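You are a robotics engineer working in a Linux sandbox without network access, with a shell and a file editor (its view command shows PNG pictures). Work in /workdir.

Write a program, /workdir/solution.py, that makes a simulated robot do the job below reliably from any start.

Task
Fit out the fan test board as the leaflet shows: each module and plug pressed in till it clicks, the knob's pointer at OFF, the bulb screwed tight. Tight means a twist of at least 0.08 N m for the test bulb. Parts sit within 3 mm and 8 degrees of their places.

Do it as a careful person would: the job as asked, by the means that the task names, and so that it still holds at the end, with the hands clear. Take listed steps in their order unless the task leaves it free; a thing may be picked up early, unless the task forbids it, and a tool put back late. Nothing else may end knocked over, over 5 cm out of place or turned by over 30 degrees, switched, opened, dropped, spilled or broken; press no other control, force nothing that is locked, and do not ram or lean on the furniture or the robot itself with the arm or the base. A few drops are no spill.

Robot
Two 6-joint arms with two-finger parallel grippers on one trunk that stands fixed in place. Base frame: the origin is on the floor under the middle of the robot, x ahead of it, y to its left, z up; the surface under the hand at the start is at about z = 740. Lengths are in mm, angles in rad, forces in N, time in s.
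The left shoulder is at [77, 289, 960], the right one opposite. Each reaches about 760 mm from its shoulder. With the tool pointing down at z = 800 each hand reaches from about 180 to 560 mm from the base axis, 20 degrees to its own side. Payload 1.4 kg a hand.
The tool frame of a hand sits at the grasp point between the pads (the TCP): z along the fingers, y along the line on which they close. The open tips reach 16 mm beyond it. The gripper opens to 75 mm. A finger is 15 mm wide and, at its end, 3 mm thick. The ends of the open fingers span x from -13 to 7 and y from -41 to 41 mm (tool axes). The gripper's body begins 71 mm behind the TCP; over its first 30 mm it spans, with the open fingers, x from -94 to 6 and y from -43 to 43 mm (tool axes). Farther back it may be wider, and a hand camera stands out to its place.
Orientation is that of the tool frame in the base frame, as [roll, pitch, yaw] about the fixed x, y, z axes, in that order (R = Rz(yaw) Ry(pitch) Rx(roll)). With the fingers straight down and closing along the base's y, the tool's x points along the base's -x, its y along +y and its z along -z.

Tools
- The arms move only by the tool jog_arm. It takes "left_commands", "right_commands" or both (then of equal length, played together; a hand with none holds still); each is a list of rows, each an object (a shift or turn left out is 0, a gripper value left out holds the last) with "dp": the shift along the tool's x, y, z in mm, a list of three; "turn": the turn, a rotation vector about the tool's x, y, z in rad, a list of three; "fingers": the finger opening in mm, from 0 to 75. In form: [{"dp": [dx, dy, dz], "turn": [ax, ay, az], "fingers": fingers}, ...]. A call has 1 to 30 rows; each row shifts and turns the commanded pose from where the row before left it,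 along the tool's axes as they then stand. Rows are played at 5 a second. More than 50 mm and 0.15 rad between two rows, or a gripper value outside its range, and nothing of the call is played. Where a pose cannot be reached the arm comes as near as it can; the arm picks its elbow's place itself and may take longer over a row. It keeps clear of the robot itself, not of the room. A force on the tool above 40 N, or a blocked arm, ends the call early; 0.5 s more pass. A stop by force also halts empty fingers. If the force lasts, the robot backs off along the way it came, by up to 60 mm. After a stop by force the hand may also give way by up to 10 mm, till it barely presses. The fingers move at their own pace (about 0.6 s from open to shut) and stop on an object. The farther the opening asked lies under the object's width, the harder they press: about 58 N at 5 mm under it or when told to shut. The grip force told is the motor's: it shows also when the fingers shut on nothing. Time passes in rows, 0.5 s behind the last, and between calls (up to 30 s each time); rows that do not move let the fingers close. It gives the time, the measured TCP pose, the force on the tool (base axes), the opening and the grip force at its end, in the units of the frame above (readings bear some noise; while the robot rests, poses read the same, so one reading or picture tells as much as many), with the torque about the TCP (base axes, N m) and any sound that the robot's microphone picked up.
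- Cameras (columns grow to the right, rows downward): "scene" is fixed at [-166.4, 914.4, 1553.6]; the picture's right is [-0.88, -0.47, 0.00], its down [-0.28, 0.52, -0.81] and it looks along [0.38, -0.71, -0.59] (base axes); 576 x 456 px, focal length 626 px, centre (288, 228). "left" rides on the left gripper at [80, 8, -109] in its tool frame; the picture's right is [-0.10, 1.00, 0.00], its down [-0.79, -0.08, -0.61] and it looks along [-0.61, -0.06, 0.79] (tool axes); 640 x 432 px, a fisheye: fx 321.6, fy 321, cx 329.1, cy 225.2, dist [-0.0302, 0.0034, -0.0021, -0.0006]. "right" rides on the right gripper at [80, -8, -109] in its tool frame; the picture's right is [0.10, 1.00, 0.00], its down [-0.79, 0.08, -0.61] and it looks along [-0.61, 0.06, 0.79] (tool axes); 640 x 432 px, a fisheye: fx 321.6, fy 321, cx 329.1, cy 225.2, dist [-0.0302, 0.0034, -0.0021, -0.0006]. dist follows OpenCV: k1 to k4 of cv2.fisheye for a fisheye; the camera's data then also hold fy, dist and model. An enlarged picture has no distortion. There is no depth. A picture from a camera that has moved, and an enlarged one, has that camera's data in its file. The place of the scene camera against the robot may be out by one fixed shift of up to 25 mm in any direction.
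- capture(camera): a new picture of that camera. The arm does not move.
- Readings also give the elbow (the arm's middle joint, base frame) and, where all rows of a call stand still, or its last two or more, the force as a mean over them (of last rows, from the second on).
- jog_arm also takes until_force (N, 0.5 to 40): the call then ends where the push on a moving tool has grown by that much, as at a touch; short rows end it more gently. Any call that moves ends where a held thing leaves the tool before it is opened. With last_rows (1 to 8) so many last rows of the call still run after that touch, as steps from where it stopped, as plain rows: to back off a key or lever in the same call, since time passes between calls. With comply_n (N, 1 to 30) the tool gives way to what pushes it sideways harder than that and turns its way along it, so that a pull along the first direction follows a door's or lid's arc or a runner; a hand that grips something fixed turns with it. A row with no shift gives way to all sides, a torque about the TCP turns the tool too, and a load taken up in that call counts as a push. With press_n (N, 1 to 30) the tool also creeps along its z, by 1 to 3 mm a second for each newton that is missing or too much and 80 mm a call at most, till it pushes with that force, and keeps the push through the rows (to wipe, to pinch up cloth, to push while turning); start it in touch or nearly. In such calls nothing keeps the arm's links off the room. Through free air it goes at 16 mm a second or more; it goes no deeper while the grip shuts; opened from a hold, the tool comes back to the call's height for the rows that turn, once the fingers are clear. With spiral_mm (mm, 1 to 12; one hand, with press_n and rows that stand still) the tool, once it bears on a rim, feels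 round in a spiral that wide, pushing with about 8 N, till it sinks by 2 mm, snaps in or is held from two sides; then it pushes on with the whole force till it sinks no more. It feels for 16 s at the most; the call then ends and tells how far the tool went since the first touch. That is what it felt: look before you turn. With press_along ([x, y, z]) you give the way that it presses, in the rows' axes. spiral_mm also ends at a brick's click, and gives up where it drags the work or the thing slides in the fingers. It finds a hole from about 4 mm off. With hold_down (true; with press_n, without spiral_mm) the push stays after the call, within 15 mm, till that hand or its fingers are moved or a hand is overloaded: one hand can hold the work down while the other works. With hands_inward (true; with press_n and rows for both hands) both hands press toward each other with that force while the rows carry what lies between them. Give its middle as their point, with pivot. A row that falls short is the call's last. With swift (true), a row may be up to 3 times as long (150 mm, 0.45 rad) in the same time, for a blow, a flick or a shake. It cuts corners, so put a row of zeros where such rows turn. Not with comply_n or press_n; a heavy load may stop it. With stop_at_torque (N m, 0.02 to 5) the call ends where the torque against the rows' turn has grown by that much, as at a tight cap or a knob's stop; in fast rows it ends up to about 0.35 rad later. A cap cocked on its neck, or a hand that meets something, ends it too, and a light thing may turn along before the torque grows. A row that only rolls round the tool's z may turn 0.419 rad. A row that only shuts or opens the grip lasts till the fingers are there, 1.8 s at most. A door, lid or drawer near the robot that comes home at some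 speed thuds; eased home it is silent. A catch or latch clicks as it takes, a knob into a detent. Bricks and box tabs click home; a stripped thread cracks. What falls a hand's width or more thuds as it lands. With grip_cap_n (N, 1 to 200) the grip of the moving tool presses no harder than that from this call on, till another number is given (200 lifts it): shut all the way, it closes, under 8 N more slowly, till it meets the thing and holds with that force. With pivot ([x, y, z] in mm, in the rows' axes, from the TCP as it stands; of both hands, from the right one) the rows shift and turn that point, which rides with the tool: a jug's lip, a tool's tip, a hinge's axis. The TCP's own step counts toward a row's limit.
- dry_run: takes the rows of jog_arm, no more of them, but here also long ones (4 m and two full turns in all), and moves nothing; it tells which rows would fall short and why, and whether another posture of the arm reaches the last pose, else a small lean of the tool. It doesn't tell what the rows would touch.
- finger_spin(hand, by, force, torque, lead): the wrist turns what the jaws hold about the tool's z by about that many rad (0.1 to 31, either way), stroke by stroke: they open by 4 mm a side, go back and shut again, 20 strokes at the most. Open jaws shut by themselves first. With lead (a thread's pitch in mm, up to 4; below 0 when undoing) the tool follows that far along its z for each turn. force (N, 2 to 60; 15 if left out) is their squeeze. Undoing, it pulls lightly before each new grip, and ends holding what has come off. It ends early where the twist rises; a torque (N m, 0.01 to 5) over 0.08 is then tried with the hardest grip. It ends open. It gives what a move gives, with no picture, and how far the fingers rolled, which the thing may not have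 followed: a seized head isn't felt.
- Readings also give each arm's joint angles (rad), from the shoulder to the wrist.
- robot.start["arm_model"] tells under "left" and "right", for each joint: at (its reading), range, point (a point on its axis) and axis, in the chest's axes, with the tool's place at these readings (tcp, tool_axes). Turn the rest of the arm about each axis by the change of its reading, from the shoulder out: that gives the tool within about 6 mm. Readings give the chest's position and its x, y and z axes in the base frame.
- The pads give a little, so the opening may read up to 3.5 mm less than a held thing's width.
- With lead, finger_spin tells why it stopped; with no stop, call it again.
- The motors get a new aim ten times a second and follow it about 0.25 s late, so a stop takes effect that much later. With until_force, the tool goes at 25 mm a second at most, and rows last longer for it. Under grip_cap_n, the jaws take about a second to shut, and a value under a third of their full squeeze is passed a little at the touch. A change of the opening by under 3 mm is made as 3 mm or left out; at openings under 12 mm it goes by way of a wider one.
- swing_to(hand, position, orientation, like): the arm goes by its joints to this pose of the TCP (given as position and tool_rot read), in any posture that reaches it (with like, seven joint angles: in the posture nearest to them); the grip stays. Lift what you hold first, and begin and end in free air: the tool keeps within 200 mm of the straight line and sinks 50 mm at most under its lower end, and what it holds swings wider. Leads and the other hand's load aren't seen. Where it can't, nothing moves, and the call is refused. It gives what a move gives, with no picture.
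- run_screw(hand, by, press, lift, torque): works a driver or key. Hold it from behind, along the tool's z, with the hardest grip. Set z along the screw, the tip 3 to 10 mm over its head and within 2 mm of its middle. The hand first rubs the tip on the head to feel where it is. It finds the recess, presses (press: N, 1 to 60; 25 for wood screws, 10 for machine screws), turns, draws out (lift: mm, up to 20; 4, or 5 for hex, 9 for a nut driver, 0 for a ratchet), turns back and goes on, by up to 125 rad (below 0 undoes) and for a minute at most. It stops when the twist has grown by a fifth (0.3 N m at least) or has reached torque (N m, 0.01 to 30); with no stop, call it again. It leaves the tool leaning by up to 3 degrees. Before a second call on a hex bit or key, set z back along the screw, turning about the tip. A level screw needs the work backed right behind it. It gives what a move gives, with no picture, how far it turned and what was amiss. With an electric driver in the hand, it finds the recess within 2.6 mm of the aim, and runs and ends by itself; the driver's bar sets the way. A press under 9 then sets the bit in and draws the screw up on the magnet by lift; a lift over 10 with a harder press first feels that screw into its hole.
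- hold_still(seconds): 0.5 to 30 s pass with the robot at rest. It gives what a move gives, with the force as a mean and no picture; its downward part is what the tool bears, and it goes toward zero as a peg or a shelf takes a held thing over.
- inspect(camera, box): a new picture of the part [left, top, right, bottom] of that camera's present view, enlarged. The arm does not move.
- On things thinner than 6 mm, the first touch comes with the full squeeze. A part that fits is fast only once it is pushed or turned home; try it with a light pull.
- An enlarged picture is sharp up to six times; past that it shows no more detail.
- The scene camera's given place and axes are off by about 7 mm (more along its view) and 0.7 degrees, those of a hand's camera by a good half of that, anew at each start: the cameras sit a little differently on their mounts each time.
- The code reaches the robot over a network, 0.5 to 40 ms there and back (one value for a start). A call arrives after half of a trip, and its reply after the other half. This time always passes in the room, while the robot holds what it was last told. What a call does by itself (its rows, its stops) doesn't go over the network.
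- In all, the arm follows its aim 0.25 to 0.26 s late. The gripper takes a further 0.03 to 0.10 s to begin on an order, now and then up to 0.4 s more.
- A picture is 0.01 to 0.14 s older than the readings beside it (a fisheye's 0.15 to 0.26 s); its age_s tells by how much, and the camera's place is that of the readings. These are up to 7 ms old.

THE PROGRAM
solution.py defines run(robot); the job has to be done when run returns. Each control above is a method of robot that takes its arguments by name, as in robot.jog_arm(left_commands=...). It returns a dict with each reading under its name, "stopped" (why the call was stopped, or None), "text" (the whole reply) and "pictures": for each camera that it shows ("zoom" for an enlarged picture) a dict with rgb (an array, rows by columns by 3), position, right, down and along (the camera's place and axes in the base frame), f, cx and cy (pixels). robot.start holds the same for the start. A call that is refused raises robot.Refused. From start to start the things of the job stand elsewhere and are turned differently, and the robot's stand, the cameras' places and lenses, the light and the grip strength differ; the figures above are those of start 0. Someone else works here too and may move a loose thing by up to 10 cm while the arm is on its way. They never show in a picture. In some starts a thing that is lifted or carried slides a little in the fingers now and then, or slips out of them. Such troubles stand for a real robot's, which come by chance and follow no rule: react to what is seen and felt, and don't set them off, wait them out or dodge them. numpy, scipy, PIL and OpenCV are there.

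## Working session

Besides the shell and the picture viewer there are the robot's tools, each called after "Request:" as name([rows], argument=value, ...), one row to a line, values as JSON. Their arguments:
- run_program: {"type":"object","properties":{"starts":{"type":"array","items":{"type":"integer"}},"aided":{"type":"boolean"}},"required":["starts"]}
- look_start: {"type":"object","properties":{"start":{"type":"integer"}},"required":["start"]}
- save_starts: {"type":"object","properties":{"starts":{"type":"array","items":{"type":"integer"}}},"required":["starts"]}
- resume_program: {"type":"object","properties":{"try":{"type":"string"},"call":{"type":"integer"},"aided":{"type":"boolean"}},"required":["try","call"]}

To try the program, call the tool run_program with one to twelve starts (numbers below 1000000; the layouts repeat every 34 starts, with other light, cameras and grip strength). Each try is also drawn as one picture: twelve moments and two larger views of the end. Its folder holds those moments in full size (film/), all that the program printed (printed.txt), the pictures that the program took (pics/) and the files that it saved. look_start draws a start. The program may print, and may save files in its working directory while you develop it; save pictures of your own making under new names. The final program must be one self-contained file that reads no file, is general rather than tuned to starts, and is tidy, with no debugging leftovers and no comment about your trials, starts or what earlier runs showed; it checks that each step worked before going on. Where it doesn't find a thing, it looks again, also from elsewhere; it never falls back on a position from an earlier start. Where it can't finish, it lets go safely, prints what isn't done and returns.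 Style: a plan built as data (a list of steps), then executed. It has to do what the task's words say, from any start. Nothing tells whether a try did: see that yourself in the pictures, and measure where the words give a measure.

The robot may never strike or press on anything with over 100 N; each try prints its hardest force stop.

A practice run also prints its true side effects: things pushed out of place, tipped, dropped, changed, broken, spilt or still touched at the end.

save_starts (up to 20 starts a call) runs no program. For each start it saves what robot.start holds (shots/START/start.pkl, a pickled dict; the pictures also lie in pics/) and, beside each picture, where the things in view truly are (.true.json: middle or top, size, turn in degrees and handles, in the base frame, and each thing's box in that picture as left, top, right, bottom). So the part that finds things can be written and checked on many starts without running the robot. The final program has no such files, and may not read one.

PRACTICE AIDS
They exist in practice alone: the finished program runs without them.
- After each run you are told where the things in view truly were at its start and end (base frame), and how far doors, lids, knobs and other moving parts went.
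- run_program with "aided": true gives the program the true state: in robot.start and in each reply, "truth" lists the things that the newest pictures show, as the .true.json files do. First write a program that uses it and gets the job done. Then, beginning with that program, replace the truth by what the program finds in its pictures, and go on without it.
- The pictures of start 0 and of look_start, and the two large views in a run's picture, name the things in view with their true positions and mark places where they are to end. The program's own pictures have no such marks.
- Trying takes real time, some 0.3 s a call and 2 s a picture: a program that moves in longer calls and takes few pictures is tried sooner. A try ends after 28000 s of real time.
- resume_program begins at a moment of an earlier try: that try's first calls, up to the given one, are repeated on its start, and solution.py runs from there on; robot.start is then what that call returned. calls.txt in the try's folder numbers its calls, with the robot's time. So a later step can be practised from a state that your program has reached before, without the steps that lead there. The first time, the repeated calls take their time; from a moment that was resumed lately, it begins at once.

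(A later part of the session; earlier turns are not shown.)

```bash
cd /workdir && cat src/00_head.py src/10_geom.py src/20_shapes.py src/25_catalogue.py
```

```text
import math
from collections import namedtuple
from contextlib import suppress
from functools import cache, partial

import cv2
import numpy as np
from scipy.sparse.csgraph import dijkstra
from scipy.spatial import ConvexHull
from scipy.spatial.distance import cdist
from scipy.spatial.transform import Rotation

cv2.setNumThreads(1)
OPPONENT = np.array([[0.33, 0.34, 0.33], [1.2, -1.2, 0], [-0.7, -0.7, 1.4]], np.float32)

# ---------------------------------------------------------------- rigid motions, one or many at a time

def norm(v):
    return np.sqrt(np.square(v).sum(-1))


def unit(v):
    return v / np.maximum(norm(v)[..., None], 1e-12)


def about(axis, angle):
    R, i, j = np.zeros(np.shape(angle) + (3, 3)), (axis + 1) % 3, (axis + 2) % 3
    R[..., axis, axis] = 1
    R[..., i, i] = R[..., j, j] = np.cos(angle)
    R[..., j, i] = np.sin(angle)
    R[..., i, j] = -R[..., j, i]
    return R


rx, ry, rz = (partial(about, axis) for axis in range(3))


def frame(R=np.eye(3), p=(0, 0, 0)):
    T = np.zeros(np.broadcast_shapes(np.shape(R)[:-2], np.shape(p)[:-1]) + (4, 4))
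    T[..., :3, :3], T[..., :3, 3], T[..., 3, 3] = R, p, 1
    return T


def shift(x=0, y=0, z=0):
    return frame(p=np.stack(np.broadcast_arrays(x, y, z), -1))


def inv(T):
    R = T[..., :3, :3].swapaxes(-1, -2)
    return frame(R, -(R @ T[..., :3, 3:])[..., 0])


def apply(T, points):
    return np.asarray(points) @ T[..., :3, :3].swapaxes(-1, -2) + (T[..., :3, 3] if np.ndim(points) == 1 else T[..., None, :3, 3])


def turn(vector):
    return Rotation.from_rotvec(np.array(vector, float)).as_matrix()


def turn_of(R):
    return Rotation.from_matrix(np.array(R)).as_rotvec()


def twist(x):
    """The motion made of a shift x[:3] and a rotation vector x[3:]."""
    return frame(turn(x[..., 3:]), x[..., :3])


def twist_of(T):
    return np.concatenate([T[..., :3, 3], turn_of(T[..., :3, :3])], -1)


def offset(now, goal):
    """The shift and the turn, along the base's axes, from one pose to another."""
    return np.r_[goal[:3, 3] - now[:3, 3], turn_of(goal[:3, :3] @ now[:3, :3].T)]


def between(start, goal, shares):
    step = np.multiply.outer(shares, offset(start, goal))
    return frame(turn(step[..., 3:]) @ start[:3, :3], start[:3, 3] + step[..., :3])


def adjoint(T):
    """Carries small twists from the frame T into the frame that T is given in."""
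    R, (x, y, z) = T[:3, :3], T[:3, 3]
    A = np.zeros((6, 6))
    A[:3, :3] = A[3:, 3:] = R
    A[:3, 3:] = np.array([[0, -z, y], [z, 0, -x], [-y, x, 0]]) @ R
    return A


def stiffness(mm, degrees):
    """Information matrix of a pose that is known to so many mm and degrees along its axes."""
    return np.diag(1 / np.r_[np.broadcast_to(mm, 3), np.radians(np.broadcast_to(degrees, 3))] ** 2)


def wrap(a):
    return (a + np.pi) % (2 * np.pi) - np.pi


def heading(v):
    return np.arctan2(v[..., 1], v[..., 0])


def grid(*axes):
    return np.stack(np.meshgrid(*axes, indexing="ij"), -1).reshape(-1, len(axes)).astype(float)


# ---------------------------------------------------------------- shapes

def circle(r, x=0, y=0, n=24):
    a = np.arange(n) * 2 * np.pi / n
    return np.c_[x + r * np.cos(a), y + r * np.sin(a)]


def rounded(corners, r, inset=0):
    """Outline of a counter-clockwise polygon with corners rounded to radius r."""
    corners = np.asarray(corners, float)
    along = unit(np.roll(corners, -1, 0) - corners)
    outward = np.c_[along[:, 1], -along[:, 0]]
    points = []
    for corner, a, b in zip(corners, np.roll(outward, 1, 0), outward):
        centre = corner - r * (a + b) / (1 + a @ b)
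        points += [centre + (r - inset) * unit(a + t * (b - a)) for t in (0, 0.36, 0.64, 1)]
    return np.array(points)


def rect(w, d, x=0, y=0):
    return np.array([[-w, -d], [w, -d], [w, d], [-w, d]]) / 2 + [x, y]


def at(outline, z):
    return np.c_[outline, np.full(len(outline), z)]


def prism(outline, bottom, top):
    return [at(outline, bottom), at(outline, top)]


def lathe(profile, x=0, y=0, n=24):
    return [at(circle(r, x, y, n), z) for r, z in profile]


def pillow(corners, r, bottom, top, fillet):
    """A prism with rounded corners and filleted top and bottom edges."""
    steps = [(fillet * (1 - math.sin(a)), fillet * (1 - math.cos(a))) for a in np.linspace(0, np.pi / 2, 4)]
    return ([at(rounded(corners, r, i), bottom + h) for i, h in steps]
            + [at(rounded(corners, r, i), top - h) for i, h in steps[::-1]])


class Shape:
    """Convex solids, each lofted through rings, and outlines drawn on them, as sampled edges."""

    def __init__(self, solids, marks=(), spacing=2.0):
        self.hulls, edges = [], []
        for rings in solids:
            a = np.array(rings, float)
            b = np.roll(a, -1, 1)
            sides = unit(np.cross(b[1:] - a[:-1], a[1:] - b[:-1]))
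            ends = [sign * unit(np.cross(a[k], b[k]).sum(0)) for sign, k in ((-1, 0), (1, -1))]
            normals = np.vstack([sides.reshape(-1, 3), ends])
            self.hulls.append(np.c_[normals, (a.reshape(-1, 3) @ normals.T).max(0)])
            faces = np.concatenate([np.broadcast_to(ends[0], a[:1].shape), sides, np.broadcast_to(ends[1], a[:1].shape)])
            for p, q, m, n in ((a, b, faces[:-1], faces[1:]), (a[:-1], a[1:], sides, np.roll(sides, 1, 1))):
                edges.append(np.concatenate([p, q, m, n, (m * n).sum(-1, keepdims=True) < 0.78], -1).reshape(-1, 13))
        for ring, normal in marks:
            normal = np.broadcast_to(normal, ring.shape)
            sides = np.c_[ring, np.roll(ring, -1, 0), normal, normal, np.ones(len(ring))]
            edges.append(sides if len(ring) > 2 else sides[:1])
        edges = np.vstack(edges)
        length = np.linalg.norm(edges[:, 3:6] - edges[:, :3], axis=1)
        count = np.ceil(length / spacing + 0.013).astype(int)
        owner = np.repeat(np.arange(len(edges)), count)
        t = ((np.arange(len(owner)) - (np.cumsum(count) - count)[owner] + 0.5) / count[owner])[:, None]
        edges = edges[owner]
        self.points = edges[:, :3] * (1 - t) + edges[:, 3:6] * t
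        self.tangents = unit(edges[:, 3:6] - edges[:, :3])
        self.faces = edges[:, 6:9], edges[:, 9:12]
        self.sharp = edges[:, 12] > 0
        self.weights = (length / count)[owner]
        self.corners = np.vstack([np.vstack(rings) for rings in solids] or [ring for ring, _ in marks])
        self.low, self.high = self.corners.min(0), self.corners.max(0)
        self.centre = (self.low + self.high) / 2
        self.radius = norm(self.corners - self.centre).max()
        self.volume = sum(ConvexHull(np.vstack(rings)).volume for rings in solids)

    def hides(self, points, eye, margin):
        """Which points lie behind the shape, grown by margin, as seen from eye."""
        hidden = np.zeros(len(points), bool)
        for hull in self.hulls:
            near = points @ hull[:, :3].T - hull[:, 3] - margin
            step = near - (hull[:, :3] @ eye - hull[:, 3] - margin)
            t = near / np.where(abs(step) < 1e-9, 1e-9, step)
            hidden |= np.where(step > 0, t, 0).max(1, initial=0) < np.where(step > 0, 1, t).min(1, initial=1)
        return hidden

    def seen_from(self, eye):
        """Indices of the edge samples that show from eye, and which of them lie on the outline."""
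        rays = eye - self.points
        a, b = ((face * rays).sum(1) > 0 for face in self.faces)
        index = np.flatnonzero((a != b) | (a & self.sharp))
        index = index[~self.hides(self.points[index], eye, -0.12)]
        return index, (a != b)[index]

    def distance(self, points):
        """A lower bound on each point's distance from the shape."""
        return np.min([(points @ hull[:, :3].T - hull[:, 3]).max(1) for hull in self.hulls], 0)


class Thing:
    """A part or a piece of furniture; pad is the room that is left round it beyond the usual."""

    def __init__(self, kind, pose, shape=None, pad=0.0):
        self.kind, self.pose, self.shape, self.pad = kind, pose, shape or SHAPES[kind], pad

    @property
    def middle(self):
        return apply(self.pose, self.shape.centre)


def unhidden(points, eye, covers, but=None):
    """Which points are hidden from eye by none of the covers: pairs of a thing and the margin round it."""
    good = np.ones(len(points), bool)
    for thing, margin in covers:
        if thing is not but:
            back, shape = inv(thing.pose), thing.shape
            local, origin = apply(back, points), apply(back, eye)
            rays = local - origin
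            t = np.clip(rays @ (shape.centre - origin) / (rays * rays).sum(1), 0, 1)
            near = good & (norm(origin + t[:, None] * rays - shape.centre) < shape.radius + margin)
            if near.any():
                good[near] = ~shape.hides(local[near], origin, margin)
    return good


# ---------------------------------------------------------------- the board and its parts

TABLE, PLATE = 740.0, 780.0
UP = np.array([0.0, 0.0, 1.0])
BODY, CAP = 16.0, 27.0
WINDOWS = [(-104, 35, 48), (-24, 35, 74), (52, 35, 32), (116, 35, 48), (-116, -35, 26), (-80, -35, 30),
           (-44, -35, 26), (-4, -35, 26), (27, -35, 26), (58, -35, 26), (116, -35, 48)]
PLATE_OUTLINE = rect(292, 141, 8, -1)


def drawn(outline, z):
    return at(outline, z + 0.05), UP


def board_shape():
    """The board, with x to the right and y to the back, and its origin on the plate."""
    marks = [drawn(rounded(PLATE_OUTLINE, 3), -0.05)]
    for x, y, width in WINDOWS:
        window = rect(width - 3.6, 40.4, x, y)
        marks.append(drawn(window, -0.05))
        for a, b in zip(at(window, -3), np.roll(at(window, -3), -1, 0)):
            marks.append((np.array([a + 4 * unit(b - a), b - 4 * unit(b - a)]), np.cross(UP, unit(b - a))))
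    return Shape([], marks)


def module(width, solids=(), marks=()):
    body = [at(rect(width - 6.6, 37.4), 0), *prism(rect(width - 4, 40), 1.3, BODY + 0.2)]
    return Shape([body, prism(rounded(rect(width, 44), 2), BODY, CAP), *solids], marks, 1.5)


def pin(r, top, x, y):
    return lathe([(r - 0.9, 0), (r, 1.1), (r, top + 0.3)], x, y, 10)


def blade(y):
    return [at(rect(1, 6, 0, y), 0), *prism(rect(2, 7, 0, y), 0.8, 13.3)]


def holes(*places):
    return [drawn(circle(r, x, y, 12), CAP) for r, x, y in places]


def dome(r, z, rise, start=0.0):
    return [(r * math.cos(a), z + rise * math.sin(a)) for a in np.linspace(start, 1.42, 7)]


PLUG_OUTLINE = [(-19, -18), (19, -18), (19, 2), (8, 20), (-8, 20), (-19, 2)]
SHAPES = {
    "bulb holder": module(48, [lathe([(18, CAP - 0.2), (18, 45.7)], n=32)], [drawn(circle(13.3, n=32), 45.7)]),
    "capacitor socket": module(74, marks=holes(*[(1.75, x, y) for x, y in grid([-19, 19], [-5, 5])])),
    "two-pin socket": module(32, marks=holes((2.25, 0, -8), (2.25, 0, 8))),
    "three-pin socket": module(48, marks=holes((3.75, 0, 11), (2.75, -9.5, -8), (2.75, 9.5, -8))),
    "main switch": module(26, [pillow(rect(15, 30), 2.05, 22, 31, 2)]),
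    "fuse base": module(30, marks=[drawn(rect(2.6, 7.6, 0, y), CAP) for y in (-11, 11)]),
    "pilot lamp": module(26, [lathe([(7, CAP - 0.2)] + dome(7, 28.7, 3), n=20)]),
    "rocker switch": module(26, [pillow(rect(15, 30), 2.05, 22, 31, 2)]),
    "fan regulator": module(48, [lathe([(3, CAP - 0.2), (3, 37), (2, 38)], n=16)],
                            [drawn(rect(13, 6, x, 17.35), CAP) for x in (-14.5, 14.5)]),
    "bulb": Shape([lathe([(5, 0), (12.7, 4.6), (12.7, 19.7)], n=32), lathe([(14.6, 19.5), (15.05, 31.5)], n=32),
                   lathe([(13.2, 27), (21.05, 44), (22.3, 48.6), (22.2, 52.6), (21.3, 61.5), (19.3, 64.8), (16.25, 67.6),
                          (10.4, 71.4), (3, 73)], n=32)], spacing=1.5),
    "fuse carrier": Shape([pillow(rect(18, 38), 3.05, 13, 33, 3), blade(-11), blade(11)], spacing=1.2),
    "knob": Shape([lathe([(12, 0), (12.35, 19.2)])], [drawn(rect(2.2, 9.8, 0, 6.8), 19.2)], 1.2),
    "capacitor": Shape([lathe([(12, 12), (12, 52.2), (11.2, 53)], n=32), pin(1.5, 12, 0, -5), pin(1.5, 12, 0, 5)],
                       [(at(circle(12.05, n=32), z), at(circle(1, n=32), 0)) for z in (41.4, 46.5)], 1.2),
    "neon tester": Shape([pillow(rect(22, 34), 4.05, 16.2, 38.2, 4), pin(2, 16.2, 0, -8), pin(2, 16.2, 0, 8),
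                          lathe([(5, 38), (3, 41.2)], n=16)], spacing=1.2),
    "three-pin plug": Shape([pillow(PLUG_OUTLINE, 4, 16.3, 40, 1.5), pin(3.5, 16.3, 0, 11), pin(2.5, 16.3, -9.5, -8),
                             pin(2.5, 16.3, 9.5, -8)] + [lathe([(3, 39.8), (2, 42)], x, -7, 12) for x in (-10, 0, 10)],
                            spacing=1.2),
}
BOARD = board_shape()
BOARD_BOX = Shape([prism(rect(298, 147, 8, -1), TABLE - PLATE, 0)], spacing=20)
RACKS = {"long rack": ((285, -30), Shape([prism(rect(166, 55), 0, 24)], spacing=4)),
         "short rack": ((285, 60), Shape([prism(rect(150, 60), 0, 24)], spacing=4))}

# Each kind's colour (hue against the white plate, then brightness against the table), and the number of
# turns about its axis that leave it the same (0: any turn).
WHITE, CREAM, BLACK = (0.97, 0.99, 1.04, 1.45), (1.03, 1.02, 0.95, 1.33), (0.95, 0.98, 1.07, 0.45)
LOOKS = {"bulb holder": (BLACK, 2), "capacitor socket": ((0.57, 0.87, 1.56, 0.9), 2),
         "two-pin socket": ((0.93, 0.98, 1.09, 0.98), 2), "three-pin socket": (CREAM, 1),
         "main switch": ((1.55, 0.71, 0.74, 0.72), 2), "fuse base": ((1.22, 0.91, 0.87, 0.57), 2),
         "pilot lamp": ((0.65, 1.46, 0.89, 0.72), 2), "rocker switch": (WHITE, 2), "fan regulator": (WHITE, 1),
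         "bulb": (WHITE, 0), "fuse carrier": (CREAM, 2), "knob": (BLACK, 1), "capacitor": (WHITE, 2),
         "neon tester": ((1.55, 0.9, 0.55, 0.8), 2), "three-pin plug": ((1.36, 1.13, 0.51, 0.9), 1)}
TABLE_HUE = np.array([1.115, 1.02, 0.865])
ROUND = ("bulb", "knob", "capacitor")
LOOSE = (*ROUND, "fuse carrier", "neon tester", "three-pin plug")


@cache
def rests(kind):
    """The poses in which a part can lie on a level top with its middle over the origin; upright comes first."""
    shape, order = SHAPES[kind], LOOKS[kind][1]
    heart = shape.centre + {"bulb": -8, "capacitor": 5}.get(kind, 2) * UP
    planes = ConvexHull(shape.corners - heart).equations
    feet = -planes[:, :3] * planes[:, 3:]
    planes = planes[(feet @ planes[:, :3].T + planes[:, 3]).max(1) < 0.02]
    twins = rz(np.arange(0, 2 * np.pi, 0.1 if kind in ROUND else 2 * np.pi / order))
    downs = [-UP]
    for down in planes[np.argsort(-planes[:, 3]), :3]:
        if (twins @ down @ np.transpose(downs)).max() < 0.9:
            downs.append(down)
    turns = [ry(np.pi - math.acos(min(down[2], 1))) @ rz(-heading(down)) for down in downs[1:]]
    return [frame(R, -np.r_[R[:2] @ shape.centre, (shape.corners @ R[2]).min()]) for R in [np.eye(3), *turns]]
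```

```bash
cd /workdir && cat src/35_kinematics.py src/40_hand.py src/45_room.py src/50_arm.py
```

```text
# ---------------------------------------------------------------- the arms' geometry

SIDES = {"left": 1, "right": -1}
DOWN = np.diag([-1.0, 1.0, -1.0])
JOINT_LOW = np.array([-2.5, -1.45, 0.5, -1.49, 0.1, -2.01])
JOINT_HIGH = np.array([2.9, 1.98, 2.95, 1.49, 3.04, 2.01])
FOREARM, FOREARM_RISE = math.hypot(245, 60), math.atan2(60, 245)
GEAR_GIVE = np.radians([0, 0.05, 0, 0.31, 0.88, 0])


def chain(side, q):
    """The tool's pose, and a point and the axis of each joint, at the joint angles q."""
    R1 = rz(-side * q[..., 0])
    R2, R3, R4 = (R1 @ ry(q[..., 1:k + 2].sum(-1) - k * np.pi / 2) for k in range(3))
    R6 = R4 @ rx(side * (q[..., 4] - np.pi / 2)) @ rz(side * q[..., 5])
    p1 = np.broadcast_to([60, 300.0 * side, 960], R1.shape[:-1])
    p2 = p1 + 20 * R1[..., 0]
    p3 = p2 + 264 * R2[..., 2]
    p4 = p3 + R3 @ [245, 0, 60]
    p5 = p4 - 74 * R4[..., 2]
    axes = [-side * R1[..., 2], R1[..., 1], R1[..., 1], R1[..., 1], side * R4[..., 0], side * R6[..., 2]]
    return frame(R6 @ DOWN, p5 + R6 @ [-44, 0, -166.3]), np.stack([p1, p2, p3, p4, p5, p5], -2), np.stack(axes, -2)


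def angles(side, T):
    """The joint angles, elbow up, that give the tool's pose T; NaN beyond the arm's length."""
    wrist = apply(T, [-44, 0, -166.3]) - [60, 300.0 * side, 960]
    bearing = heading(wrist)
    R = rz(-bearing) @ T[..., :3, :3] @ DOWN
    pitch, roll = np.arctan2(R[..., 0, 2], R[..., 2, 2]), -np.arcsin(np.clip(R[..., 1, 2], -1, 1))
    spin = heading((rx(-roll) @ ry(-pitch) @ R)[..., 0])
    out, up = norm(wrist[..., :2]) - 20 + 74 * np.sin(pitch), wrist[..., 2] + 74 * np.cos(pitch)
    cosine = (out * out + up * up - 264 ** 2 - FOREARM ** 2) / (2 * 264 * FOREARM)
    bend = np.arccos(np.where(abs(cosine) < 1, cosine, np.nan))
    shoulder = np.arctan2(out, up) - np.arctan2(FOREARM * np.sin(bend), 264 + FOREARM * cosine)
    elbow = bend + FOREARM_RISE
    return np.stack([-side * bearing, shoulder, elbow, wrap(pitch - shoulder - elbow + np.pi), side * roll + np.pi / 2, side * spin], -1)


def jacobian(side, q, point=(0, 0, 0)):
    """How a point of the tool's frame shifts, and the tool turns, with each joint."""
    T, points, axes = chain(side, q)
    return np.concatenate([np.cross(axes, apply(T, point)[..., None, :] - points), axes], -1).swapaxes(-1, -2)


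def load(side, q):
    """The torques (N m) of the arm's own weight."""
    T, points, axes = chain(side, q)
    weights = np.triu(np.tile([0, 1.4, 1.0, 0.47, 0.4, 0.8], (6, 1))) * 9.81e-3
    centres = np.concatenate([(points[..., :-1, :] + points[..., 1:, :]) / 2, apply(T, [[-38, 0, -100]])], -2)
    moments = weights @ centres - weights.sum(1)[:, None] * points
    return axes[..., 1] * moments[..., 0] - axes[..., 0] * moments[..., 1]


def sag(side, q):
    """How far the gears give under that weight."""
    torque = load(side, q)
    return GEAR_GIVE * torque + np.radians([0, 0, 0, 0.11, 0, 0]) * np.tanh(torque / 0.05)


def pointing(position, yaw=0.0, tilt=0.0):
    """A tool pose with the fingers closing level, leaning by tilt from straight down towards yaw."""
    return frame(rz(yaw) @ ry(-tilt) @ DOWN, position)


class Calibration:
    """What lies between an arm's readings and the truth: joint zeros, camera mount and base."""

    SPREAD = np.r_[np.radians([1.5, 1, 1, 3, 1.5, 1.5]), 1.5, 1.5, 5, np.radians([0.3] * 3), 3, 3, 5, np.radians([0.4, 0.5])]

    def __init__(self, side, errors=np.zeros(17)):
        self.side, self.errors = side, errors
        right, along = unit(np.array([-0.0979 * side, 0.9952, 0])), unit(np.array([-0.6095, -0.06 * side, 0.7905]))
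        down = unit(np.cross(along, right))
        self.mount = frame(np.c_[np.cross(down, along), down, along], [80, 8 * side, -109.3]) @ twist(errors[6:12])
        shoulder = shift(60, 300 * side, 960)
        self.base = shoulder @ twist(np.r_[errors[12:16], errors[16] + math.radians(-1.2), 0]) @ inv(shoulder)

    def tool(self, q):
        return self.base @ chain(self.side, q + self.errors[:6] + sag(self.side, q))[0]

    def joints(self, T):
        """The joint readings at which the tool truly has the pose T; NaN out of reach."""
        q = angles(self.side, inv(self.base) @ T) - self.errors[:6]
        q = q - sag(self.side, q)
        return np.where(((q > JOINT_LOW) & (q < JOINT_HIGH)).all(-1, keepdims=True), q, np.nan)


Sighting = namedtuple("Sighting", "hand q seen information")


def calibrate(sightings, board):
    """Fits both arms' errors and the level board's pose to sightings of the board."""
    def misfit(hand, errors, moved):
        model = Calibration(SIDES[hand], errors)
        q, seen = (np.array([s[k] for s in sightings if s.hand == hand]) for k in (1, 2))
        return twist_of(inv(model.tool(q) @ model.mount @ seen) @ board @ frame(rz(moved[3]), moved[:3]))

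    x, step, slop = np.zeros(38), 1e-5, np.radians([0.08, 0.04, 0.04, 0.04, 0.05, 0.05])
    spread = np.r_[Calibration.SPREAD, Calibration.SPREAD, 100, 100, 1e-3, 1]
    for _ in range(5):
        normal, push = np.diag(1 / spread ** 2), -x / spread ** 2
        for k, hand in enumerate(SIDES):
            index = np.r_[np.arange(17) + 17 * k, 34:38]
            r = np.stack([misfit(hand, y[:17], y[17:]) for y in x[index] + np.vstack([np.zeros(21), np.eye(21) * step])], -1)
            for s, off, J in zip([s for s in sightings if s.hand == hand], r[..., 0], (r[..., 1:] - r[..., :1]) / step):
                W = np.linalg.inv(np.linalg.inv(s.information) + J[:, :6] * slop ** 2 @ J[:, :6].T)
                W = W / (1 + off @ W @ off / 12)
                normal[np.ix_(index, index)] += J.T @ W @ J
                push[index] -= J.T @ W @ off
        x = x + np.linalg.solve(normal, push)
    models = {hand: Calibration(side, x[17 * k:17 * k + 17]) for k, (hand, side) in enumerate(SIDES.items())}
    return models, board @ frame(rz(x[37]), x[34:37])


# ---------------------------------------------------------------- the hand's shape

FINGER = np.array([(16, -6.5, 2.8), (5, -17, 4.6), (-5, -26, 6.8), (-21, -41, 12), (-33, -53, 17), (-48, -93, 23), (-60, -93, 23)])


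def finger_shape(sign):
    """A finger with its pad in the plane y = 0; FINGER lists z, its back edge's x and its thickness."""
    rings = [at(rect(6.5 - back, thick, (6.5 + back) / 2, sign * thick / 2), z) for z, back, thick in FINGER[::-1]]
    return Shape([rings[k:k + 2] for k in range(len(rings) - 1)], spacing=20)


def finger_points():
    points = []
    for z in (16, 12, 8, 3, -3, -10, -18, -27, -37, -48, -60):
        back, thick = (np.interp(-z, -FINGER[:, 0], FINGER[:, k]) for k in (1, 2))
        points.append(grid(np.linspace(back, 6.5, 3 + int((6.5 - back) / 18)), [0, thick], [z]))
    return np.vstack(points)


FINGER_SHAPES = {sign: finger_shape(sign) for sign in (-1, 1)}
FINGER_POINTS = finger_points()
PALM = Shape([prism(rect(101, 110, -44, 0), -90, -52), lathe([(31, -200), (31, -88)], -44, 0, 8)], spacing=1e4)
HAND_BALLS = np.array([*np.c_[grid([-82, -56, -30, -4], [-32, 0, 32], [-76]), np.full(12, 15)], (-80, 0, -98, 20),
                       *[(-44, 0, z, 31) for z in (-105, -135, -166)],
                       *[(x, 8, -119, 7) for x in range(-5, 80, 12)], (87, 8, -118, 14.5)], float)
LINK_RADII = np.array([42, 42, 42, 42, 45, 45, 45, 48, 55, 48, 48])


def hand_balls(T, gap, side):
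    """Centres and radii of balls that cover the fingers and the hand with its camera."""
    across = np.multiply.outer(gap, [[0, 0.5, 0]])
    fingers = np.concatenate([FINGER_POINTS + across, FINGER_POINTS * [1, -1, 1] - across], -2)
    centres = np.concatenate([apply(T, fingers), apply(T, HAND_BALLS[:, :3] * [1, side, 1])], -2)
    return centres, np.r_[np.zeros(2 * len(FINGER_POINTS)), HAND_BALLS[:, 3]]


def arm_balls(model, q, gap):
    """The same for the hand and the whole arm."""
    T, points, axes = chain(model.side, q + model.errors[:6] + sag(model.side, q))
    hand, radii = hand_balls(T, gap, model.side)
    shoulder, elbow, wrist, neck = (points[..., k, :] for k in (1, 2, 3, 4))
    links = [neck + model.side * s * axes[..., 4, :] for s in (45, 72)] + [(neck + wrist) / 2]
    links += [wrist + s / 5 * (elbow - wrist) for s in range(6)] + [elbow + s * (shoulder - elbow) for s in (0.3, 0.6)]
    return apply(model.base, np.concatenate([hand, np.stack(links, -2)], -2)), np.r_[radii, LINK_RADII]


def finger_covers(T, gap, margin):
    fingers = [Thing("finger", T @ shift(y=sign * gap / 2), shape) for sign, shape in FINGER_SHAPES.items()]
    return [(thing, margin) for thing in [Thing("palm", T, PALM), *fingers]]


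# ---------------------------------------------------------------- what is in the way

def block(x, y, z):
    return Shape([prism(rect(x[1] - x[0], y[1] - y[0], sum(x) / 2, sum(y) / 2), *z)], spacing=1e4)


BEAM = Thing("beam", np.eye(4), block((-200, 142), (-520, 520), (700, 893)), 10)
LEAFLET = Shape([[np.c_[np.full(3, x), [(150, 0), (340, 0), (315, 252)]] for x in (-208, 212)]], spacing=1e4)
NEIGHBOURS = [((-900, -428), (-200, 140), (0, 60)), ((-900, -445), (140, 380), (0, 260)), ((-430, -366), (-82, -4), (0, 40)),
              ((-423, -359), (48, 112), (0, 47)), ((-405, -377), (66, 94), (0, 142)), ((-400, -357), (-155, -129), (0, 20))]
TABLE_LOW, TABLE_HIGH = np.array([-420, -255]), np.array([520, 380])


def furniture(board):
    """The work place that the board is screwed to, with the next work place to its left."""
    bench = board @ shift(z=TABLE - PLATE)
    return [BEAM, Thing("table", bench, block((-1000, 560), (-262, 420), (-50, 0))),
            Thing("wall", bench, block((TABLE_HIGH[0], 900), (-1000, 600), (-50, 900)), 2),
            Thing("leaflet", bench, LEAFLET, 4), Thing("board", board, BOARD_BOX),
            Thing("brackets", bench, block((-162, 178), (-12, 12), (0, 7))),
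            *[Thing("neighbour", bench, block(*box), 3) for box in NEIGHBOURS]]


def clearance(centres, radii, things, far=40.0):
    """For each set of balls, how near it comes to the things; far at the most."""
    flat = centres.reshape(-1, 3)
    radii = np.broadcast_to(radii, centres.shape[:-1]).ravel()
    gaps = np.full(len(flat), far)
    for thing in things:
        shape = thing.shape
        index = np.flatnonzero(norm(flat - thing.middle) < shape.radius + radii + far + thing.pad)
        local = apply(inv(thing.pose), flat[index])
        rough = norm(np.maximum(abs(local - shape.centre) - (shape.high - shape.centre), 0)) - radii[index] - thing.pad
        near = rough < gaps[index]
        if near.any():
            index = index[near]
            fine = shape.distance(local[near]) - radii[index] - thing.pad
            gaps[index] = np.minimum(gaps[index], np.where(rough[near] > -radii[index] - thing.pad, np.maximum(fine, rough[near]), fine))
    return gaps.reshape(centres.shape[:-1]).min(-1)


def apart(centres, radii, other_centres, other_radii):
    """For each set of balls, how near it comes to another set; only every few of the fingers' points count."""
    mine, theirs = ((r > 0) | (np.arange(len(r)) % 7 == 0) for r in (radii, other_radii))
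    distances = cdist(centres[..., mine, :].reshape(-1, 3), other_centres[theirs]) - np.maximum(other_radii[theirs], 8)
    return (distances.min(1).reshape(*centres.shape[:-2], -1) - np.maximum(radii[mine], 8)).min(-1)


# ---------------------------------------------------------------- moving an arm

JOINT_DRAG = np.radians([0.55, 0.66, 0.3, 1.15, 1.25, 0.9])
LOAD_DRAG = np.radians([0, 0.105, 0.13, 0.2, 0.2, 0])
LOAD_DROOP = np.radians([0, 0.028, 0.035, 0, 0, 0])
JOINT_STICK = np.radians([0.3, 0.2, 0.15, 0.8, 0.6, 0.6])
NUDGE_GAIN = np.array([0.65, 1, 1, 0.52, 0.48, 0.5])
JOINT_LAG = np.array([0.06, 0.06, 0.06, 0.15, 0.15, 0.15])
JOINT_SPRING = np.array([80, 80, 80, 10, 10, 10])
GEAR_PLAY = np.radians([0.18, 0, 0, 0, 0, 0])
ROW_TIME = 0.2


class Trouble(Exception):
    """A step didn't go as it should."""


class Arm:
    """One arm with its hand and camera. Poses are true ones, joint angles are as they read at ease."""

    def __init__(self, robot, hand):
        self.robot, self.hand, self.side = robot, hand, SIDES[hand]
        self.model = Calibration(self.side)
        self.lens, self.white = robot.start["pictures"][hand], np.ones(3)
        self.q = self.command = self.read(robot.start)
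        self.flank, self.more_drag, self.more_droop = np.zeros((3, 6))
        self.stick = np.array([JOINT_STICK, JOINT_STICK])
        self.gap, self.reply = robot.start[hand + "_grip_width"], robot.start
        self.part, self.held, self.source, self.heard = None, np.eye(4), np.eye(4), []

    def read(self, reply):
        """The joint angles that agree best with the joint and the tool readings."""
        q = np.delete(np.array(reply[self.hand + "_joint angles"], float), 2)
        told = frame(Rotation.from_euler("xyz", reply[self.hand + "_tool_rot"]).as_matrix(), reply[self.hand + "_position"])
        weights = np.array([3.3] * 3 + [1100] * 3)
        J = jacobian(self.side, q) * weights[:, None]
        return q + np.linalg.solve(J.T @ J + np.eye(6) * 1700 ** 2, J.T @ (offset(chain(self.side, q)[0], told) * weights))

    def note(self, reply, idle=False):
        """Takes in a reply. Motors that pull read ahead of their links; idle joints are known to have stayed."""
        q = self.read(reply)
        lead = self.command - self.holding(q)
        q = q - GEAR_PLAY * np.tanh(lead / math.radians(0.16)) - GEAR_GIVE * JOINT_SPRING * lead
        self.q = np.where(idle & (abs(q - self.q) < math.radians(0.15)), self.q, q)
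        self.gap, self.reply = reply[self.hand + "_grip_width"], reply
        if reply.get("heard"):
            self.heard.append(reply["heard"])
        if self.part:
            self.part.pose = self.tool @ self.held

    @property
    def tool(self):
        return self.model.tool(self.q)

    def slopes(self, point):
        """How a point of the tool's frame shifts, and the tool turns, with each joint."""
        return jacobian(self.side, self.q + self.model.errors[:6], point)

    def drag(self, q):
        """How far each joint trails its command."""
        return JOINT_DRAG + LOAD_DRAG * abs(load(self.side, q))

    def holding(self, q):
        """The command under which the joints rest at q with no pull either way."""
        weight = 8e-9 * self.part.shape.volume if self.part else 0
        return q - LOAD_DROOP * load(self.side, q) - self.more_droop + weight * jacobian(self.side, q, (0, 0, 20))[..., 2, :] / JOINT_SPRING

    def pushing(self, q, force, point=(0, 0, 8)):
        """The command under which the tool, held at q, presses down with force N through a point of its frame."""
        levers = jacobian(self.side, q + self.model.errors[:6], point)[..., 2, :] / 1000
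        return self.holding(q) - force * levers * (1 / JOINT_SPRING + GEAR_GIVE)

    def resting(self, q, way):
        """The command that holds q with the play taken up on the flank that the last motion, which went this way, has left."""
        self.flank = np.where(abs(way) > 0.5, np.sign(way), self.flank)
        return self.holding(q) + 1.9 * GEAR_PLAY * self.flank

    def reach(self, T):
        q = self.model.joints(T)
        if np.isnan(q).any():
            raise Trouble("out of reach")
        return q

    def send(self, commands, fingers=None, idle=False, **options):
        """Plays joint commands, a row each, or more where a row would be too long."""
        commands = np.array([self.command, *commands])
        poses = chain(self.side, commands)[0]
        steps = twist_of(inv(poses[:-1]) @ poses[1:])
        counts = 1 + (np.maximum(norm(steps[:, :3]) / 45, norm(steps[:, 3:]) / 0.135) / (3 if options.get("swift") else 1)).astype(int)
        commands = np.vstack([np.linspace(a, b, n + 1)[1:] for a, b, n in zip(commands, commands[1:], counts)])
        for batch in np.array_split(commands, math.ceil(len(commands) / 30)):
            poses = chain(self.side, np.vstack([self.command, batch]))[0]
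            rows = [{"dp": step[:3].tolist(), "turn": step[3:].tolist()} for step in twist_of(inv(poses[:-1]) @ poses[1:])]
            if fingers is not None:
                rows[0]["fingers"] = float(fingers)
            reply = self.robot.jog_arm(**{self.hand + "_commands": rows}, **options)
            self.command = self.holding(self.read(reply)) if reply["stopped"] else batch[-1]
            self.note(reply, idle)
            if reply["stopped"]:
                self.anchor()
                raise Trouble(f"the {self.hand} arm was stopped: {reply['stopped']}")

    def anchor(self):
        """Sets the robot's commanded pose, which rows only shift and turn, to a known one where the arm is."""
        self.command = self.holding(self.q)
        T = chain(self.side, self.command)[0]
        with suppress(self.robot.Refused):
            self.note(self.robot.swing_to(hand=self.hand, position=T[:3, 3].tolist(), like=np.insert(self.command, 2, 0).tolist(),
                                          orientation=Rotation.from_matrix(T[:3, :3]).as_euler("xyz").tolist()))

    def follow(self, path, speed, fingers=None, force=0):
        """Runs along joint angles that are given closely, leading the joints by their friction and lag, and pressing down with force N."""
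        poses = chain(self.side, path)[0]
        steps = twist_of(inv(poses[:-1]) @ poses[1:])
        length = np.r_[0, np.cumsum(np.max([norm(steps[:, :3]), 330 * norm(steps[:, 3:]), 260 * abs(np.diff(path, axis=0)).max(1)], 0))]
        count = 3 + int(length[-1] / (speed * ROW_TIME))
        strides = np.minimum(np.minimum(np.arange(count), np.arange(count)[::-1]) + 0.7, 3)
        marks = np.r_[0, np.cumsum(strides)] / strides.sum() * length[-1]
        path = np.array([np.interp(marks, length, column) for column in path.T]).T
        rate = np.diff(path, axis=0) / ROW_TIME
        way = np.tanh(np.diff(path, axis=0) / strides[:, None] * strides.sum() / math.radians(0.2))
        commands = self.pushing(path[1:], force) + way * (self.drag(path[1:]) + self.more_drag)
        commands[:-1] += (rate[:-1] + rate[1:]) / 2 * JOINT_LAG
        self.send([*commands, commands[-1], self.resting(path[-1], way[-1])], fingers)
        if speed > 35 and not force:
            self.learn(way[-1] * (abs(way[-1]) > 0.9), path[-1], 0.2)

    def glide(self, goal, speed=60.0, fingers=None):
        """Moves the tool straight to the pose goal."""
        self.follow(self.reach(between(self.tool, goal, np.linspace(0, 1, 12))), speed, fingers)

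    def learn(self, way, goal, rate):
        """Takes a shortfall in free air as a sign of more friction, or of a pull against that way."""
        short = rate / 2 * np.clip(way * (goal - self.q), -0.006, 0.006)
        self.more_drag = np.clip(self.more_drag + short, -0.3 * JOINT_DRAG - 0.002, 0.4 * JOINT_DRAG + 0.002)
        self.more_droop = np.clip(self.more_droop - way * short, -0.005, 0.005)

    def nudge(self, step):
        """Turns joints by small angles against their friction: shoulder and elbow by a steady pull, the others by a pulse."""
        way, before = np.sign(step) * (abs(step) > math.radians(0.04)), self.q
        entries, steady = ((way > 0) * 1, np.arange(6)), (way != 0) & (NUDGE_GAIN == 1)
        kick = self.holding(before) + way * (self.drag(before) + self.stick[entries] + abs(step) / NUDGE_GAIN)
        pull, kick = np.where(steady, kick, self.resting(before, 0 * way)), np.where(way != 0, kick, self.resting(before, 0 * way))
        self.send([pull] * (2 if steady.any() else 0) + [kick] + [self.resting(before + way * abs(step), way)] * 2, idle=way == 0)
        moved = way * (self.q - before)
        lesson = np.clip(0.5 * (abs(step) - moved) / NUDGE_GAIN + 0.002 * (moved < 0.0006), -0.006, 0.006)
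        self.stick[entries] = np.clip(self.stick[entries] + abs(way) * lesson, JOINT_STICK - 0.01, JOINT_STICK + 0.018)

    def settle(self, goal, held=np.eye(4), mm=(0.7, 0.7, 1.2), degrees=(1, 1, 0.8), tries=6, slant=(0, 0)):
        """Nudges the arm till the frame held, given in the tool's, is at goal within mm and degrees along the base's axes.

        With slant, the goal shifts sideways by so much for each mm that the frame is too high.
        """
        weights = np.diag(1 / np.r_[mm, np.radians(degrees)])
        weights[:2, 2] = -np.divide(slant, mm[:2])
        for attempt in range(tries + 1):
            off = weights @ offset(self.tool @ held, goal)
            if abs(off).max() < 1 or attempt == tries:
                return abs(off).max()
            J = weights @ self.slopes(held[:3, 3])
            for joints in ([3], [4], [3, 4], [3, 4, 5], [0, 3, 4, 5], [1, 3, 4, 5], [2, 3, 4, 5], [0, 1, 3, 4, 5], range(6)):
                step = np.zeros(6)
                step[joints] = np.linalg.solve(J[:, joints].T @ J[:, joints] + np.eye(len(joints)) * 30 ** 2, J[:, joints].T @ off)
                if abs(off - J @ step).max() < 0.7:
                    break
            self.nudge(step)

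    def grip(self, opening, **options):
        self.send([self.command], opening, **options)

    def shoot(self, points):
        """An enlarged picture that takes in the points, as far as the camera sees them."""
        c = apply(inv(self.tool @ self.model.mount), points)
        aside = np.minimum(np.arctan2(norm(c[:, :2]), c[:, 2]), 0.8)
        uv = unit(c[:, :2]) * (aside * self.lens["f"])[:, None] + [self.lens["cx"], self.lens["cy"]]
        size = np.array(self.lens["rgb"].shape[1::-1])
        low = np.clip(uv.min(0), 0, size - 40)
        box = np.r_[low, np.clip(uv.max(0), low + 40, size)].round().astype(int)
        picture = self.robot.inspect(camera=self.hand, box=box.tolist())["pictures"]["zoom"]
        return View(picture, self.tool @ self.model.mount, finger_covers(self.tool, self.gap, 1.0), self.white)


def lazy_route(nodes, passable):
    """The shortest way from the first node to the second, trying only the links that it would take."""
    cost, tried = cdist(nodes * [1.6, 1.6, 1.2, 1, 1, 1], nodes * [1.6, 1.6, 1.2, 1, 1, 1]) + 0.5, set()
    for _ in range(150):
        before = dijkstra(cost, indices=1, return_predecessors=True)[1]
        if before[0] < 0:
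            break
        way = [0]
        while way[-1] != 1:
            way.append(before[way[-1]])
        for a, b in zip(way, way[1:]):
            if (a, b) not in tried and not passable(nodes[a], nodes[b]):
                cost[a, b] = cost[b, a] = 0
                break
            tried.add((a, b))
        else:
            return way
    return None
```

```bash
cd /workdir && cat src/55_grasp.py src/60_cell.py src/65_plan.py
```

```text
# ---------------------------------------------------------------- ways to hold a part

Grasps = namedtuple("Grasps", "tools widths costs")
CAP_HOLDS = [(23.6, 5), (25.0, 5), (26.4, 5), (13, 4)]

# For each kind: the (height, finger depth) pairs at which it may be held, the firmest first, and the y of its side faces.
HOLDS = {"bulb holder": ([(37, 7), (37, 5), (21.5, 3)], 0), "bulb": ([(50.5, 8), (50.5, 5)], 0),
         "fuse carrier": ([(24, 6), (24, 2.5)], 0), "knob": ([(11.5, 7), (12, 4)], 0),
         "capacitor": ([(41, 6), (41, 3.5), (33, 5)], 0), "neon tester": ([(28, 7), (28, 3.5)], 0),
         "three-pin plug": ([(29, 7), (29, 4)], -6)}


@cache
def grasps(kind):
    """Tool poses in the part's frame, by the bearing of the fingers' line (rows), with widths and costs."""
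    shape, (holds, side_y) = SHAPES[kind], HOLDS.get(kind, (CAP_HOLDS, 0))
    count = 24 if kind in ROUND or kind == "bulb holder" else 4
    bearing, tilt, choice = grid(np.arange(count) * 2 * np.pi / count, np.radians(np.arange(-172.5, 181, 7.5)), range(len(holds))).T
    height, depth = np.array(holds)[choice.astype(int)].T
    across = rz(bearing)[..., 1]
    line = np.arange(-45, 45.1, 0.5)
    centres = np.c_[np.zeros_like(height), side_y * across[:, 0] ** 2, height]
    lines = {tuple(key) for key in np.c_[centres, across]}
    spans = {key: line[shape.distance(key[:3] + np.outer(line, key[3:])) < 0.05][[0, -1]] for key in lines}
    low, high = np.array([spans[tuple(key)] for key in np.c_[centres, across]]).T
    tools = pointing(centres + across * (low + high)[:, None] / 2, bearing, tilt) @ shift(z=depth - 16)
    free = clearance(*hand_balls(tools, high - low + 5, 1), [Thing(kind, np.eye(4))], 3) > 0
    useful = (abs(tilt) < 1.2) | (np.round(np.degrees(tilt) / 7.5) % 2 == 0)
    costs = np.where(free & useful & (high - low < 62), 0.12 * choice + 0.5 * (depth < 4), np.inf)
    return Grasps(tools.reshape(count, -1, 4, 4), (high - low).reshape(count, -1), costs.reshape(count, -1))


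def steady(part):
    """Poses over the origin in which a part may be set down for a new grip."""
    if part.kind == "capacitor":
        lying = rests("capacitor")[1]
        roll = heading(lying[2, :2]) - heading(part.pose[2, :2])
        return lying @ frame(rz(roll + np.radians([0, -30, 30])))
    poses = np.array(rests(part.kind))
    upright = (poses[:, 2, 2] > 0.99) & (part.kind not in ("fuse carrier", "neon tester"))
    sideways = (abs(poses[:, 2, 2]) < 0.35) & (part.kind != "bulb") & (part.pose[2, 2] < 0.9 or not upright.any())
    return poses[upright | sideways]


# ---------------------------------------------------------------- both arms in the room

SIGHT = unit(np.array([-0.3, 0, 0.95]))


class Cell:
    """The two arms, what they hold and what stands round them."""

    def __init__(self, robot):
        self.arms = [Arm(robot, hand) for hand in SIDES]
        self.board, self.fixed, self.parts, self.fitted = np.eye(4), [], [], []
        self.last_seen = None
        self.rng = np.random.default_rng(0)

    def other(self, arm):
        return self.arms[arm is self.arms[0]]

    def forget(self, part):
        self.parts.remove(part)
        self.last_seen = part.middle

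    def balls(self, arm, q, gap=None):
        centres, radii = arm_balls(arm.model, q, arm.gap if gap is None else gap)
        if arm.part:
            corners = arm.part.shape.corners[::1 + len(arm.part.shape.corners) // 40]
            centres = np.concatenate([centres, apply(arm.model.tool(q) @ arm.held, corners)], -2)
            radii = np.r_[radii, np.zeros(len(corners))]
        return centres, radii

    def room(self, arm, q, gap=None):
        """How near the arm comes to anything, at each of the joint angles q."""
        balls, other = self.balls(arm, q, gap), self.other(arm)
        return np.minimum(clearance(*balls, [t for t in self.fixed + self.parts if t is not arm.part]),
                          apart(*balls, *self.balls(other, other.q)) - 12)

    def travel(self, arm, goal, fingers=None):
        """Takes the arm to the joint angles goal, on a way that keeps clear of everything."""
        gap = arm.gap if fingers is None else max(fingers, arm.gap)
        ends = np.array([arm.q, goal])
        tight, tools = self.room(arm, ends, gap), arm.model.tool(ends)

        def passable(growth, a, b):
            q = np.linspace(a, b, 3 + int(abs(b - a).max() / 0.035))
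            away = cdist(arm.model.tool(q)[:, :3, 3], tools[:, :3, 3]) + 150 * cdist(q, ends)
            return (self.room(arm, q, gap) > np.minimum((tight - 1 + growth * away).min(1), 22)).all()

        lifts = np.array([shift(z=up) @ T @ shift(z=-back) for T in tools for up, back in grid([0, 30, 70, 120, 180], [0, 50])[1:]])
        hubs = arm.model.joints(pointing(self.rng.uniform([250, -150, 950], [480, 330, 1060], (40, 3)) * [1, arm.side, 1],
                                         self.rng.uniform(-1.5, 1.5, 40), self.rng.uniform(0, 0.7, 40)))
        nodes = np.vstack([arm.model.joints(lifts), hubs, ends + [0.2, 0, 0, 0, 0, 0]])
        nodes = nodes[np.isfinite(nodes).all(1)]
        nodes = np.vstack([ends, nodes[self.room(arm, nodes, gap) > min(8, *tight)]])
        way = next(filter(None, (lazy_route(nodes, partial(passable, growth)) for growth in (0.12, 0.05, 0))), None)
        if way is None:
            raise Trouble("no clear way")
        for node in nodes[way[1:]]:
            arm.follow(np.linspace(arm.q, node, 12), 180, fingers)

    def park(self, arm):
        home = np.radians([-7 * (arm.side > 0), -14, 107, 76, 90, 0])
        if abs(arm.q - home).max() > 0.05:
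            self.travel(arm, home)
            arm.anchor()

    def outlooks(self, arm, target, distances):
        """Joint angles, clear of everything, from which the arm's camera sees the target past the fingers."""
        yaw, tilt, distance = grid(np.radians(np.arange(-165, 180, 15)), np.radians(np.arange(-30, 61, 10)), distances).T
        q = arm.model.joints(pointing(target, yaw, tilt) @ frame(p=-np.outer(distance, SIGHT) - arm.model.mount[:3, 3]))
        q = q[q[:, 2] > 0.65]
        return q[self.room(arm, q) > 25]


# ---------------------------------------------------------------- choosing grips

Seat = namedtuple("Seat", "pose depth")
Move = namedtuple("Move", "cost arm grip width goal seated")
REGRIP = 3.0


def grip_costs(cell, arm, part, tools, widths, rise, seated, slack=0.0):
    """How awkward it is for the arm to come straight down from rise mm above to each of the tool poses."""
    costs = np.full(tools.shape[:-2], np.inf)
    lean, roll = np.arccos(np.clip(-tools[..., 2, 2], -1, 1)), abs(tools[..., 2, 1])
    index = np.nonzero((lean < 1.25 + 0.05 * slack) & (roll < 0.36) & np.isfinite(widths))
    q, above = arm.model.joints(np.array([tools[index], shift(z=rise) @ tools[index]]))
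    spare = np.minimum(np.minimum(q, above) - JOINT_LOW, JOINT_HIGH - np.maximum(q, above))
    good = spare.min(1) > 0.04 - 0.012 * slack
    index, q, spare = tuple(k[good] for k in index), q[good], spare[good]
    things = [t for t in cell.fixed + cell.parts if t is not part]
    for chunk in np.array_split(np.arange(len(q)), 1 + len(q) // 1500):
        where = tuple(k[chunk] for k in index)
        centres, radii = arm_balls(arm.model, q[chunk], np.broadcast_to(widths, costs.shape)[where] + (4 if seated else 8))
        fingers = clearance(centres[:, radii == 0], 0, things, 8)
        sideways = clearance(centres[:, radii == 0] + 5 * UP, 0, things, 8)
        body = clearance(centres[:, radii > 0], radii[radii > 0], things, 20)
        cost = (0.9 * lean[where] ** 2 + 4 * roll[where] ** 2 + 0.6 * np.exp(-spare[chunk] / 0.15).sum(1)
                + 1.5 * np.exp(-sideways / 2.5) + 1.2 * np.exp(-body / 7))
        costs[where] = np.where((fingers + slack > 1.5) & (body + slack > 3), cost, np.inf)
    return costs


def free_spots(cell, part, count=7):
    """Places on the table, spread out, with room for a part and the fingers."""
    places = apply(cell.board, at(grid(np.arange(-300, 301, 15), np.arange(-225, 60, 15)), TABLE - PLATE + 16))
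    others = [t for t in cell.fixed + cell.parts if t is not part and t.kind != "table"]
    room = clearance(places[:, None], part.shape.radius, others, 45)
    merit = np.where(room > 6, room - 0.25 * np.maximum(340 - places[:, 0], 0) - 0.06 * abs(places[:, 1]), -np.inf)
    chosen = []
    while len(chosen) < count and np.isfinite(merit.max()):
        chosen.append(places[merit.argmax()] * [1, 1, 0] + TABLE * UP)
        merit[norm(places[:, :2] - chosen[-1][:2]) < 70] = -np.inf
    return np.array(chosen)


def next_move(cell, part, seat, shunned=()):
    """The best way to take a part to its seat, or else to a place from which it can be taken there."""
    tools, widths, costs = grasps(part.kind)
    count, order = len(tools), LOOKS[part.kind][1] or len(tools)
    widths = np.where(np.isfinite(costs), widths, np.inf)
    picks, ends, twins = [], [], []
    for arm in cell.arms:
        picks.append(costs + grip_costs(cell, arm, part, part.pose @ tools, widths, 45, False))
        for other, grip in shunned:
            picks[-1] += (other is arm) * 2 * np.exp(-norm(twist_of(inv(grip) @ tools)[..., 3:]) / 0.3)
        direct = grip_costs(cell, arm, part, seat.pose @ tools, widths, seat.depth + 22, True)
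        alike = np.array([np.roll(direct, -k * count // order, 0) for k in range(order)])
        ends.append(alike.min(0))
        twins.append(alike.argmin(0))
    picks, ends = np.array(picks), np.array(ends)
    a, *g = best = np.unravel_index(np.argmin(picks + ends), picks.shape)
    g = tuple(g)
    move = Move((picks + ends)[best], cell.arms[a], tools[g], widths[g], seat.pose @ frame(rz(twins[a][g] * 2 * np.pi / order)), True)
    if move.cost < REGRIP + 1.2 or np.isinf(picks).all():
        return move
    yaws = rz(np.arange(12) * np.pi / 6)
    places = np.array([frame(yaws, spot) @ rest for spot in free_spots(cell, part) for rest in steady(part)]).reshape(-1, 4, 4)
    for hops in (1, 2):
        used = np.isfinite(picks) | np.isfinite(ends) if hops == 1 else np.isfinite([costs, costs]) & (costs < 0.1)
        used |= np.isfinite(picks) | np.isfinite(ends)
        there = np.full((len(places),) + picks.shape, np.inf, np.float32)
        for a, arm in enumerate(cell.arms):
            there[:, a, used[a]] = grip_costs(cell, arm, part, places[:, None] @ tools[used[a]], widths[used[a]], 45, False)
        onward = ends
        for _ in range(hops):
            left = (there + costs + onward).min((1, 2, 3)) + REGRIP
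            totals = there + left[:, None, None, None]
            onward = np.minimum(ends, totals.min(0))
        p, a, *g = best = np.unravel_index(np.argmin(totals + picks), totals.shape)
        if (totals + picks)[best] < move.cost:
            move = Move((totals + picks)[best], cell.arms[a], tools[tuple(g)], widths[tuple(g)], places[p], False)
        if np.isfinite(move.cost):
            break
    return move


# The leaflet's order: each part's kind, its place on the board, how high its foot ends above the plate, and how deep it goes in.
Step = namedtuple("Step", "kind x y z depth")
PLAN = [Step("bulb holder", -104, 35, -16, 16), Step("capacitor socket", -24, 35, -16, 16),
        Step("two-pin socket", 52, 35, -16, 16), Step("three-pin socket", 116, 35, -16, 16),
        Step("main switch", -116, -35, -16, 16), Step("fuse base", -80, -35, -16, 16), Step("pilot lamp", -44, -35, -16, 16),
        Step("rocker switch", -4, -35, -16, 16), Step("rocker switch", 27, -35, -16, 16), Step("rocker switch", 58, -35, -16, 16),
        Step("fan regulator", 116, -35, -16, 16),
        Step("bulb", -104, 35, 11, 14),
        Step("fuse carrier", -80, -35, -2, 13), Step("knob", 116, -35, 11.5, 10.5),
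        Step("capacitor", -43, 35, -1, 12), Step("capacitor", -5, 35, -1, 12),
        Step("neon tester", 52, 35, -5.2, 16.2), Step("three-pin plug", 116, 35, -5.3, 16.3)]
```

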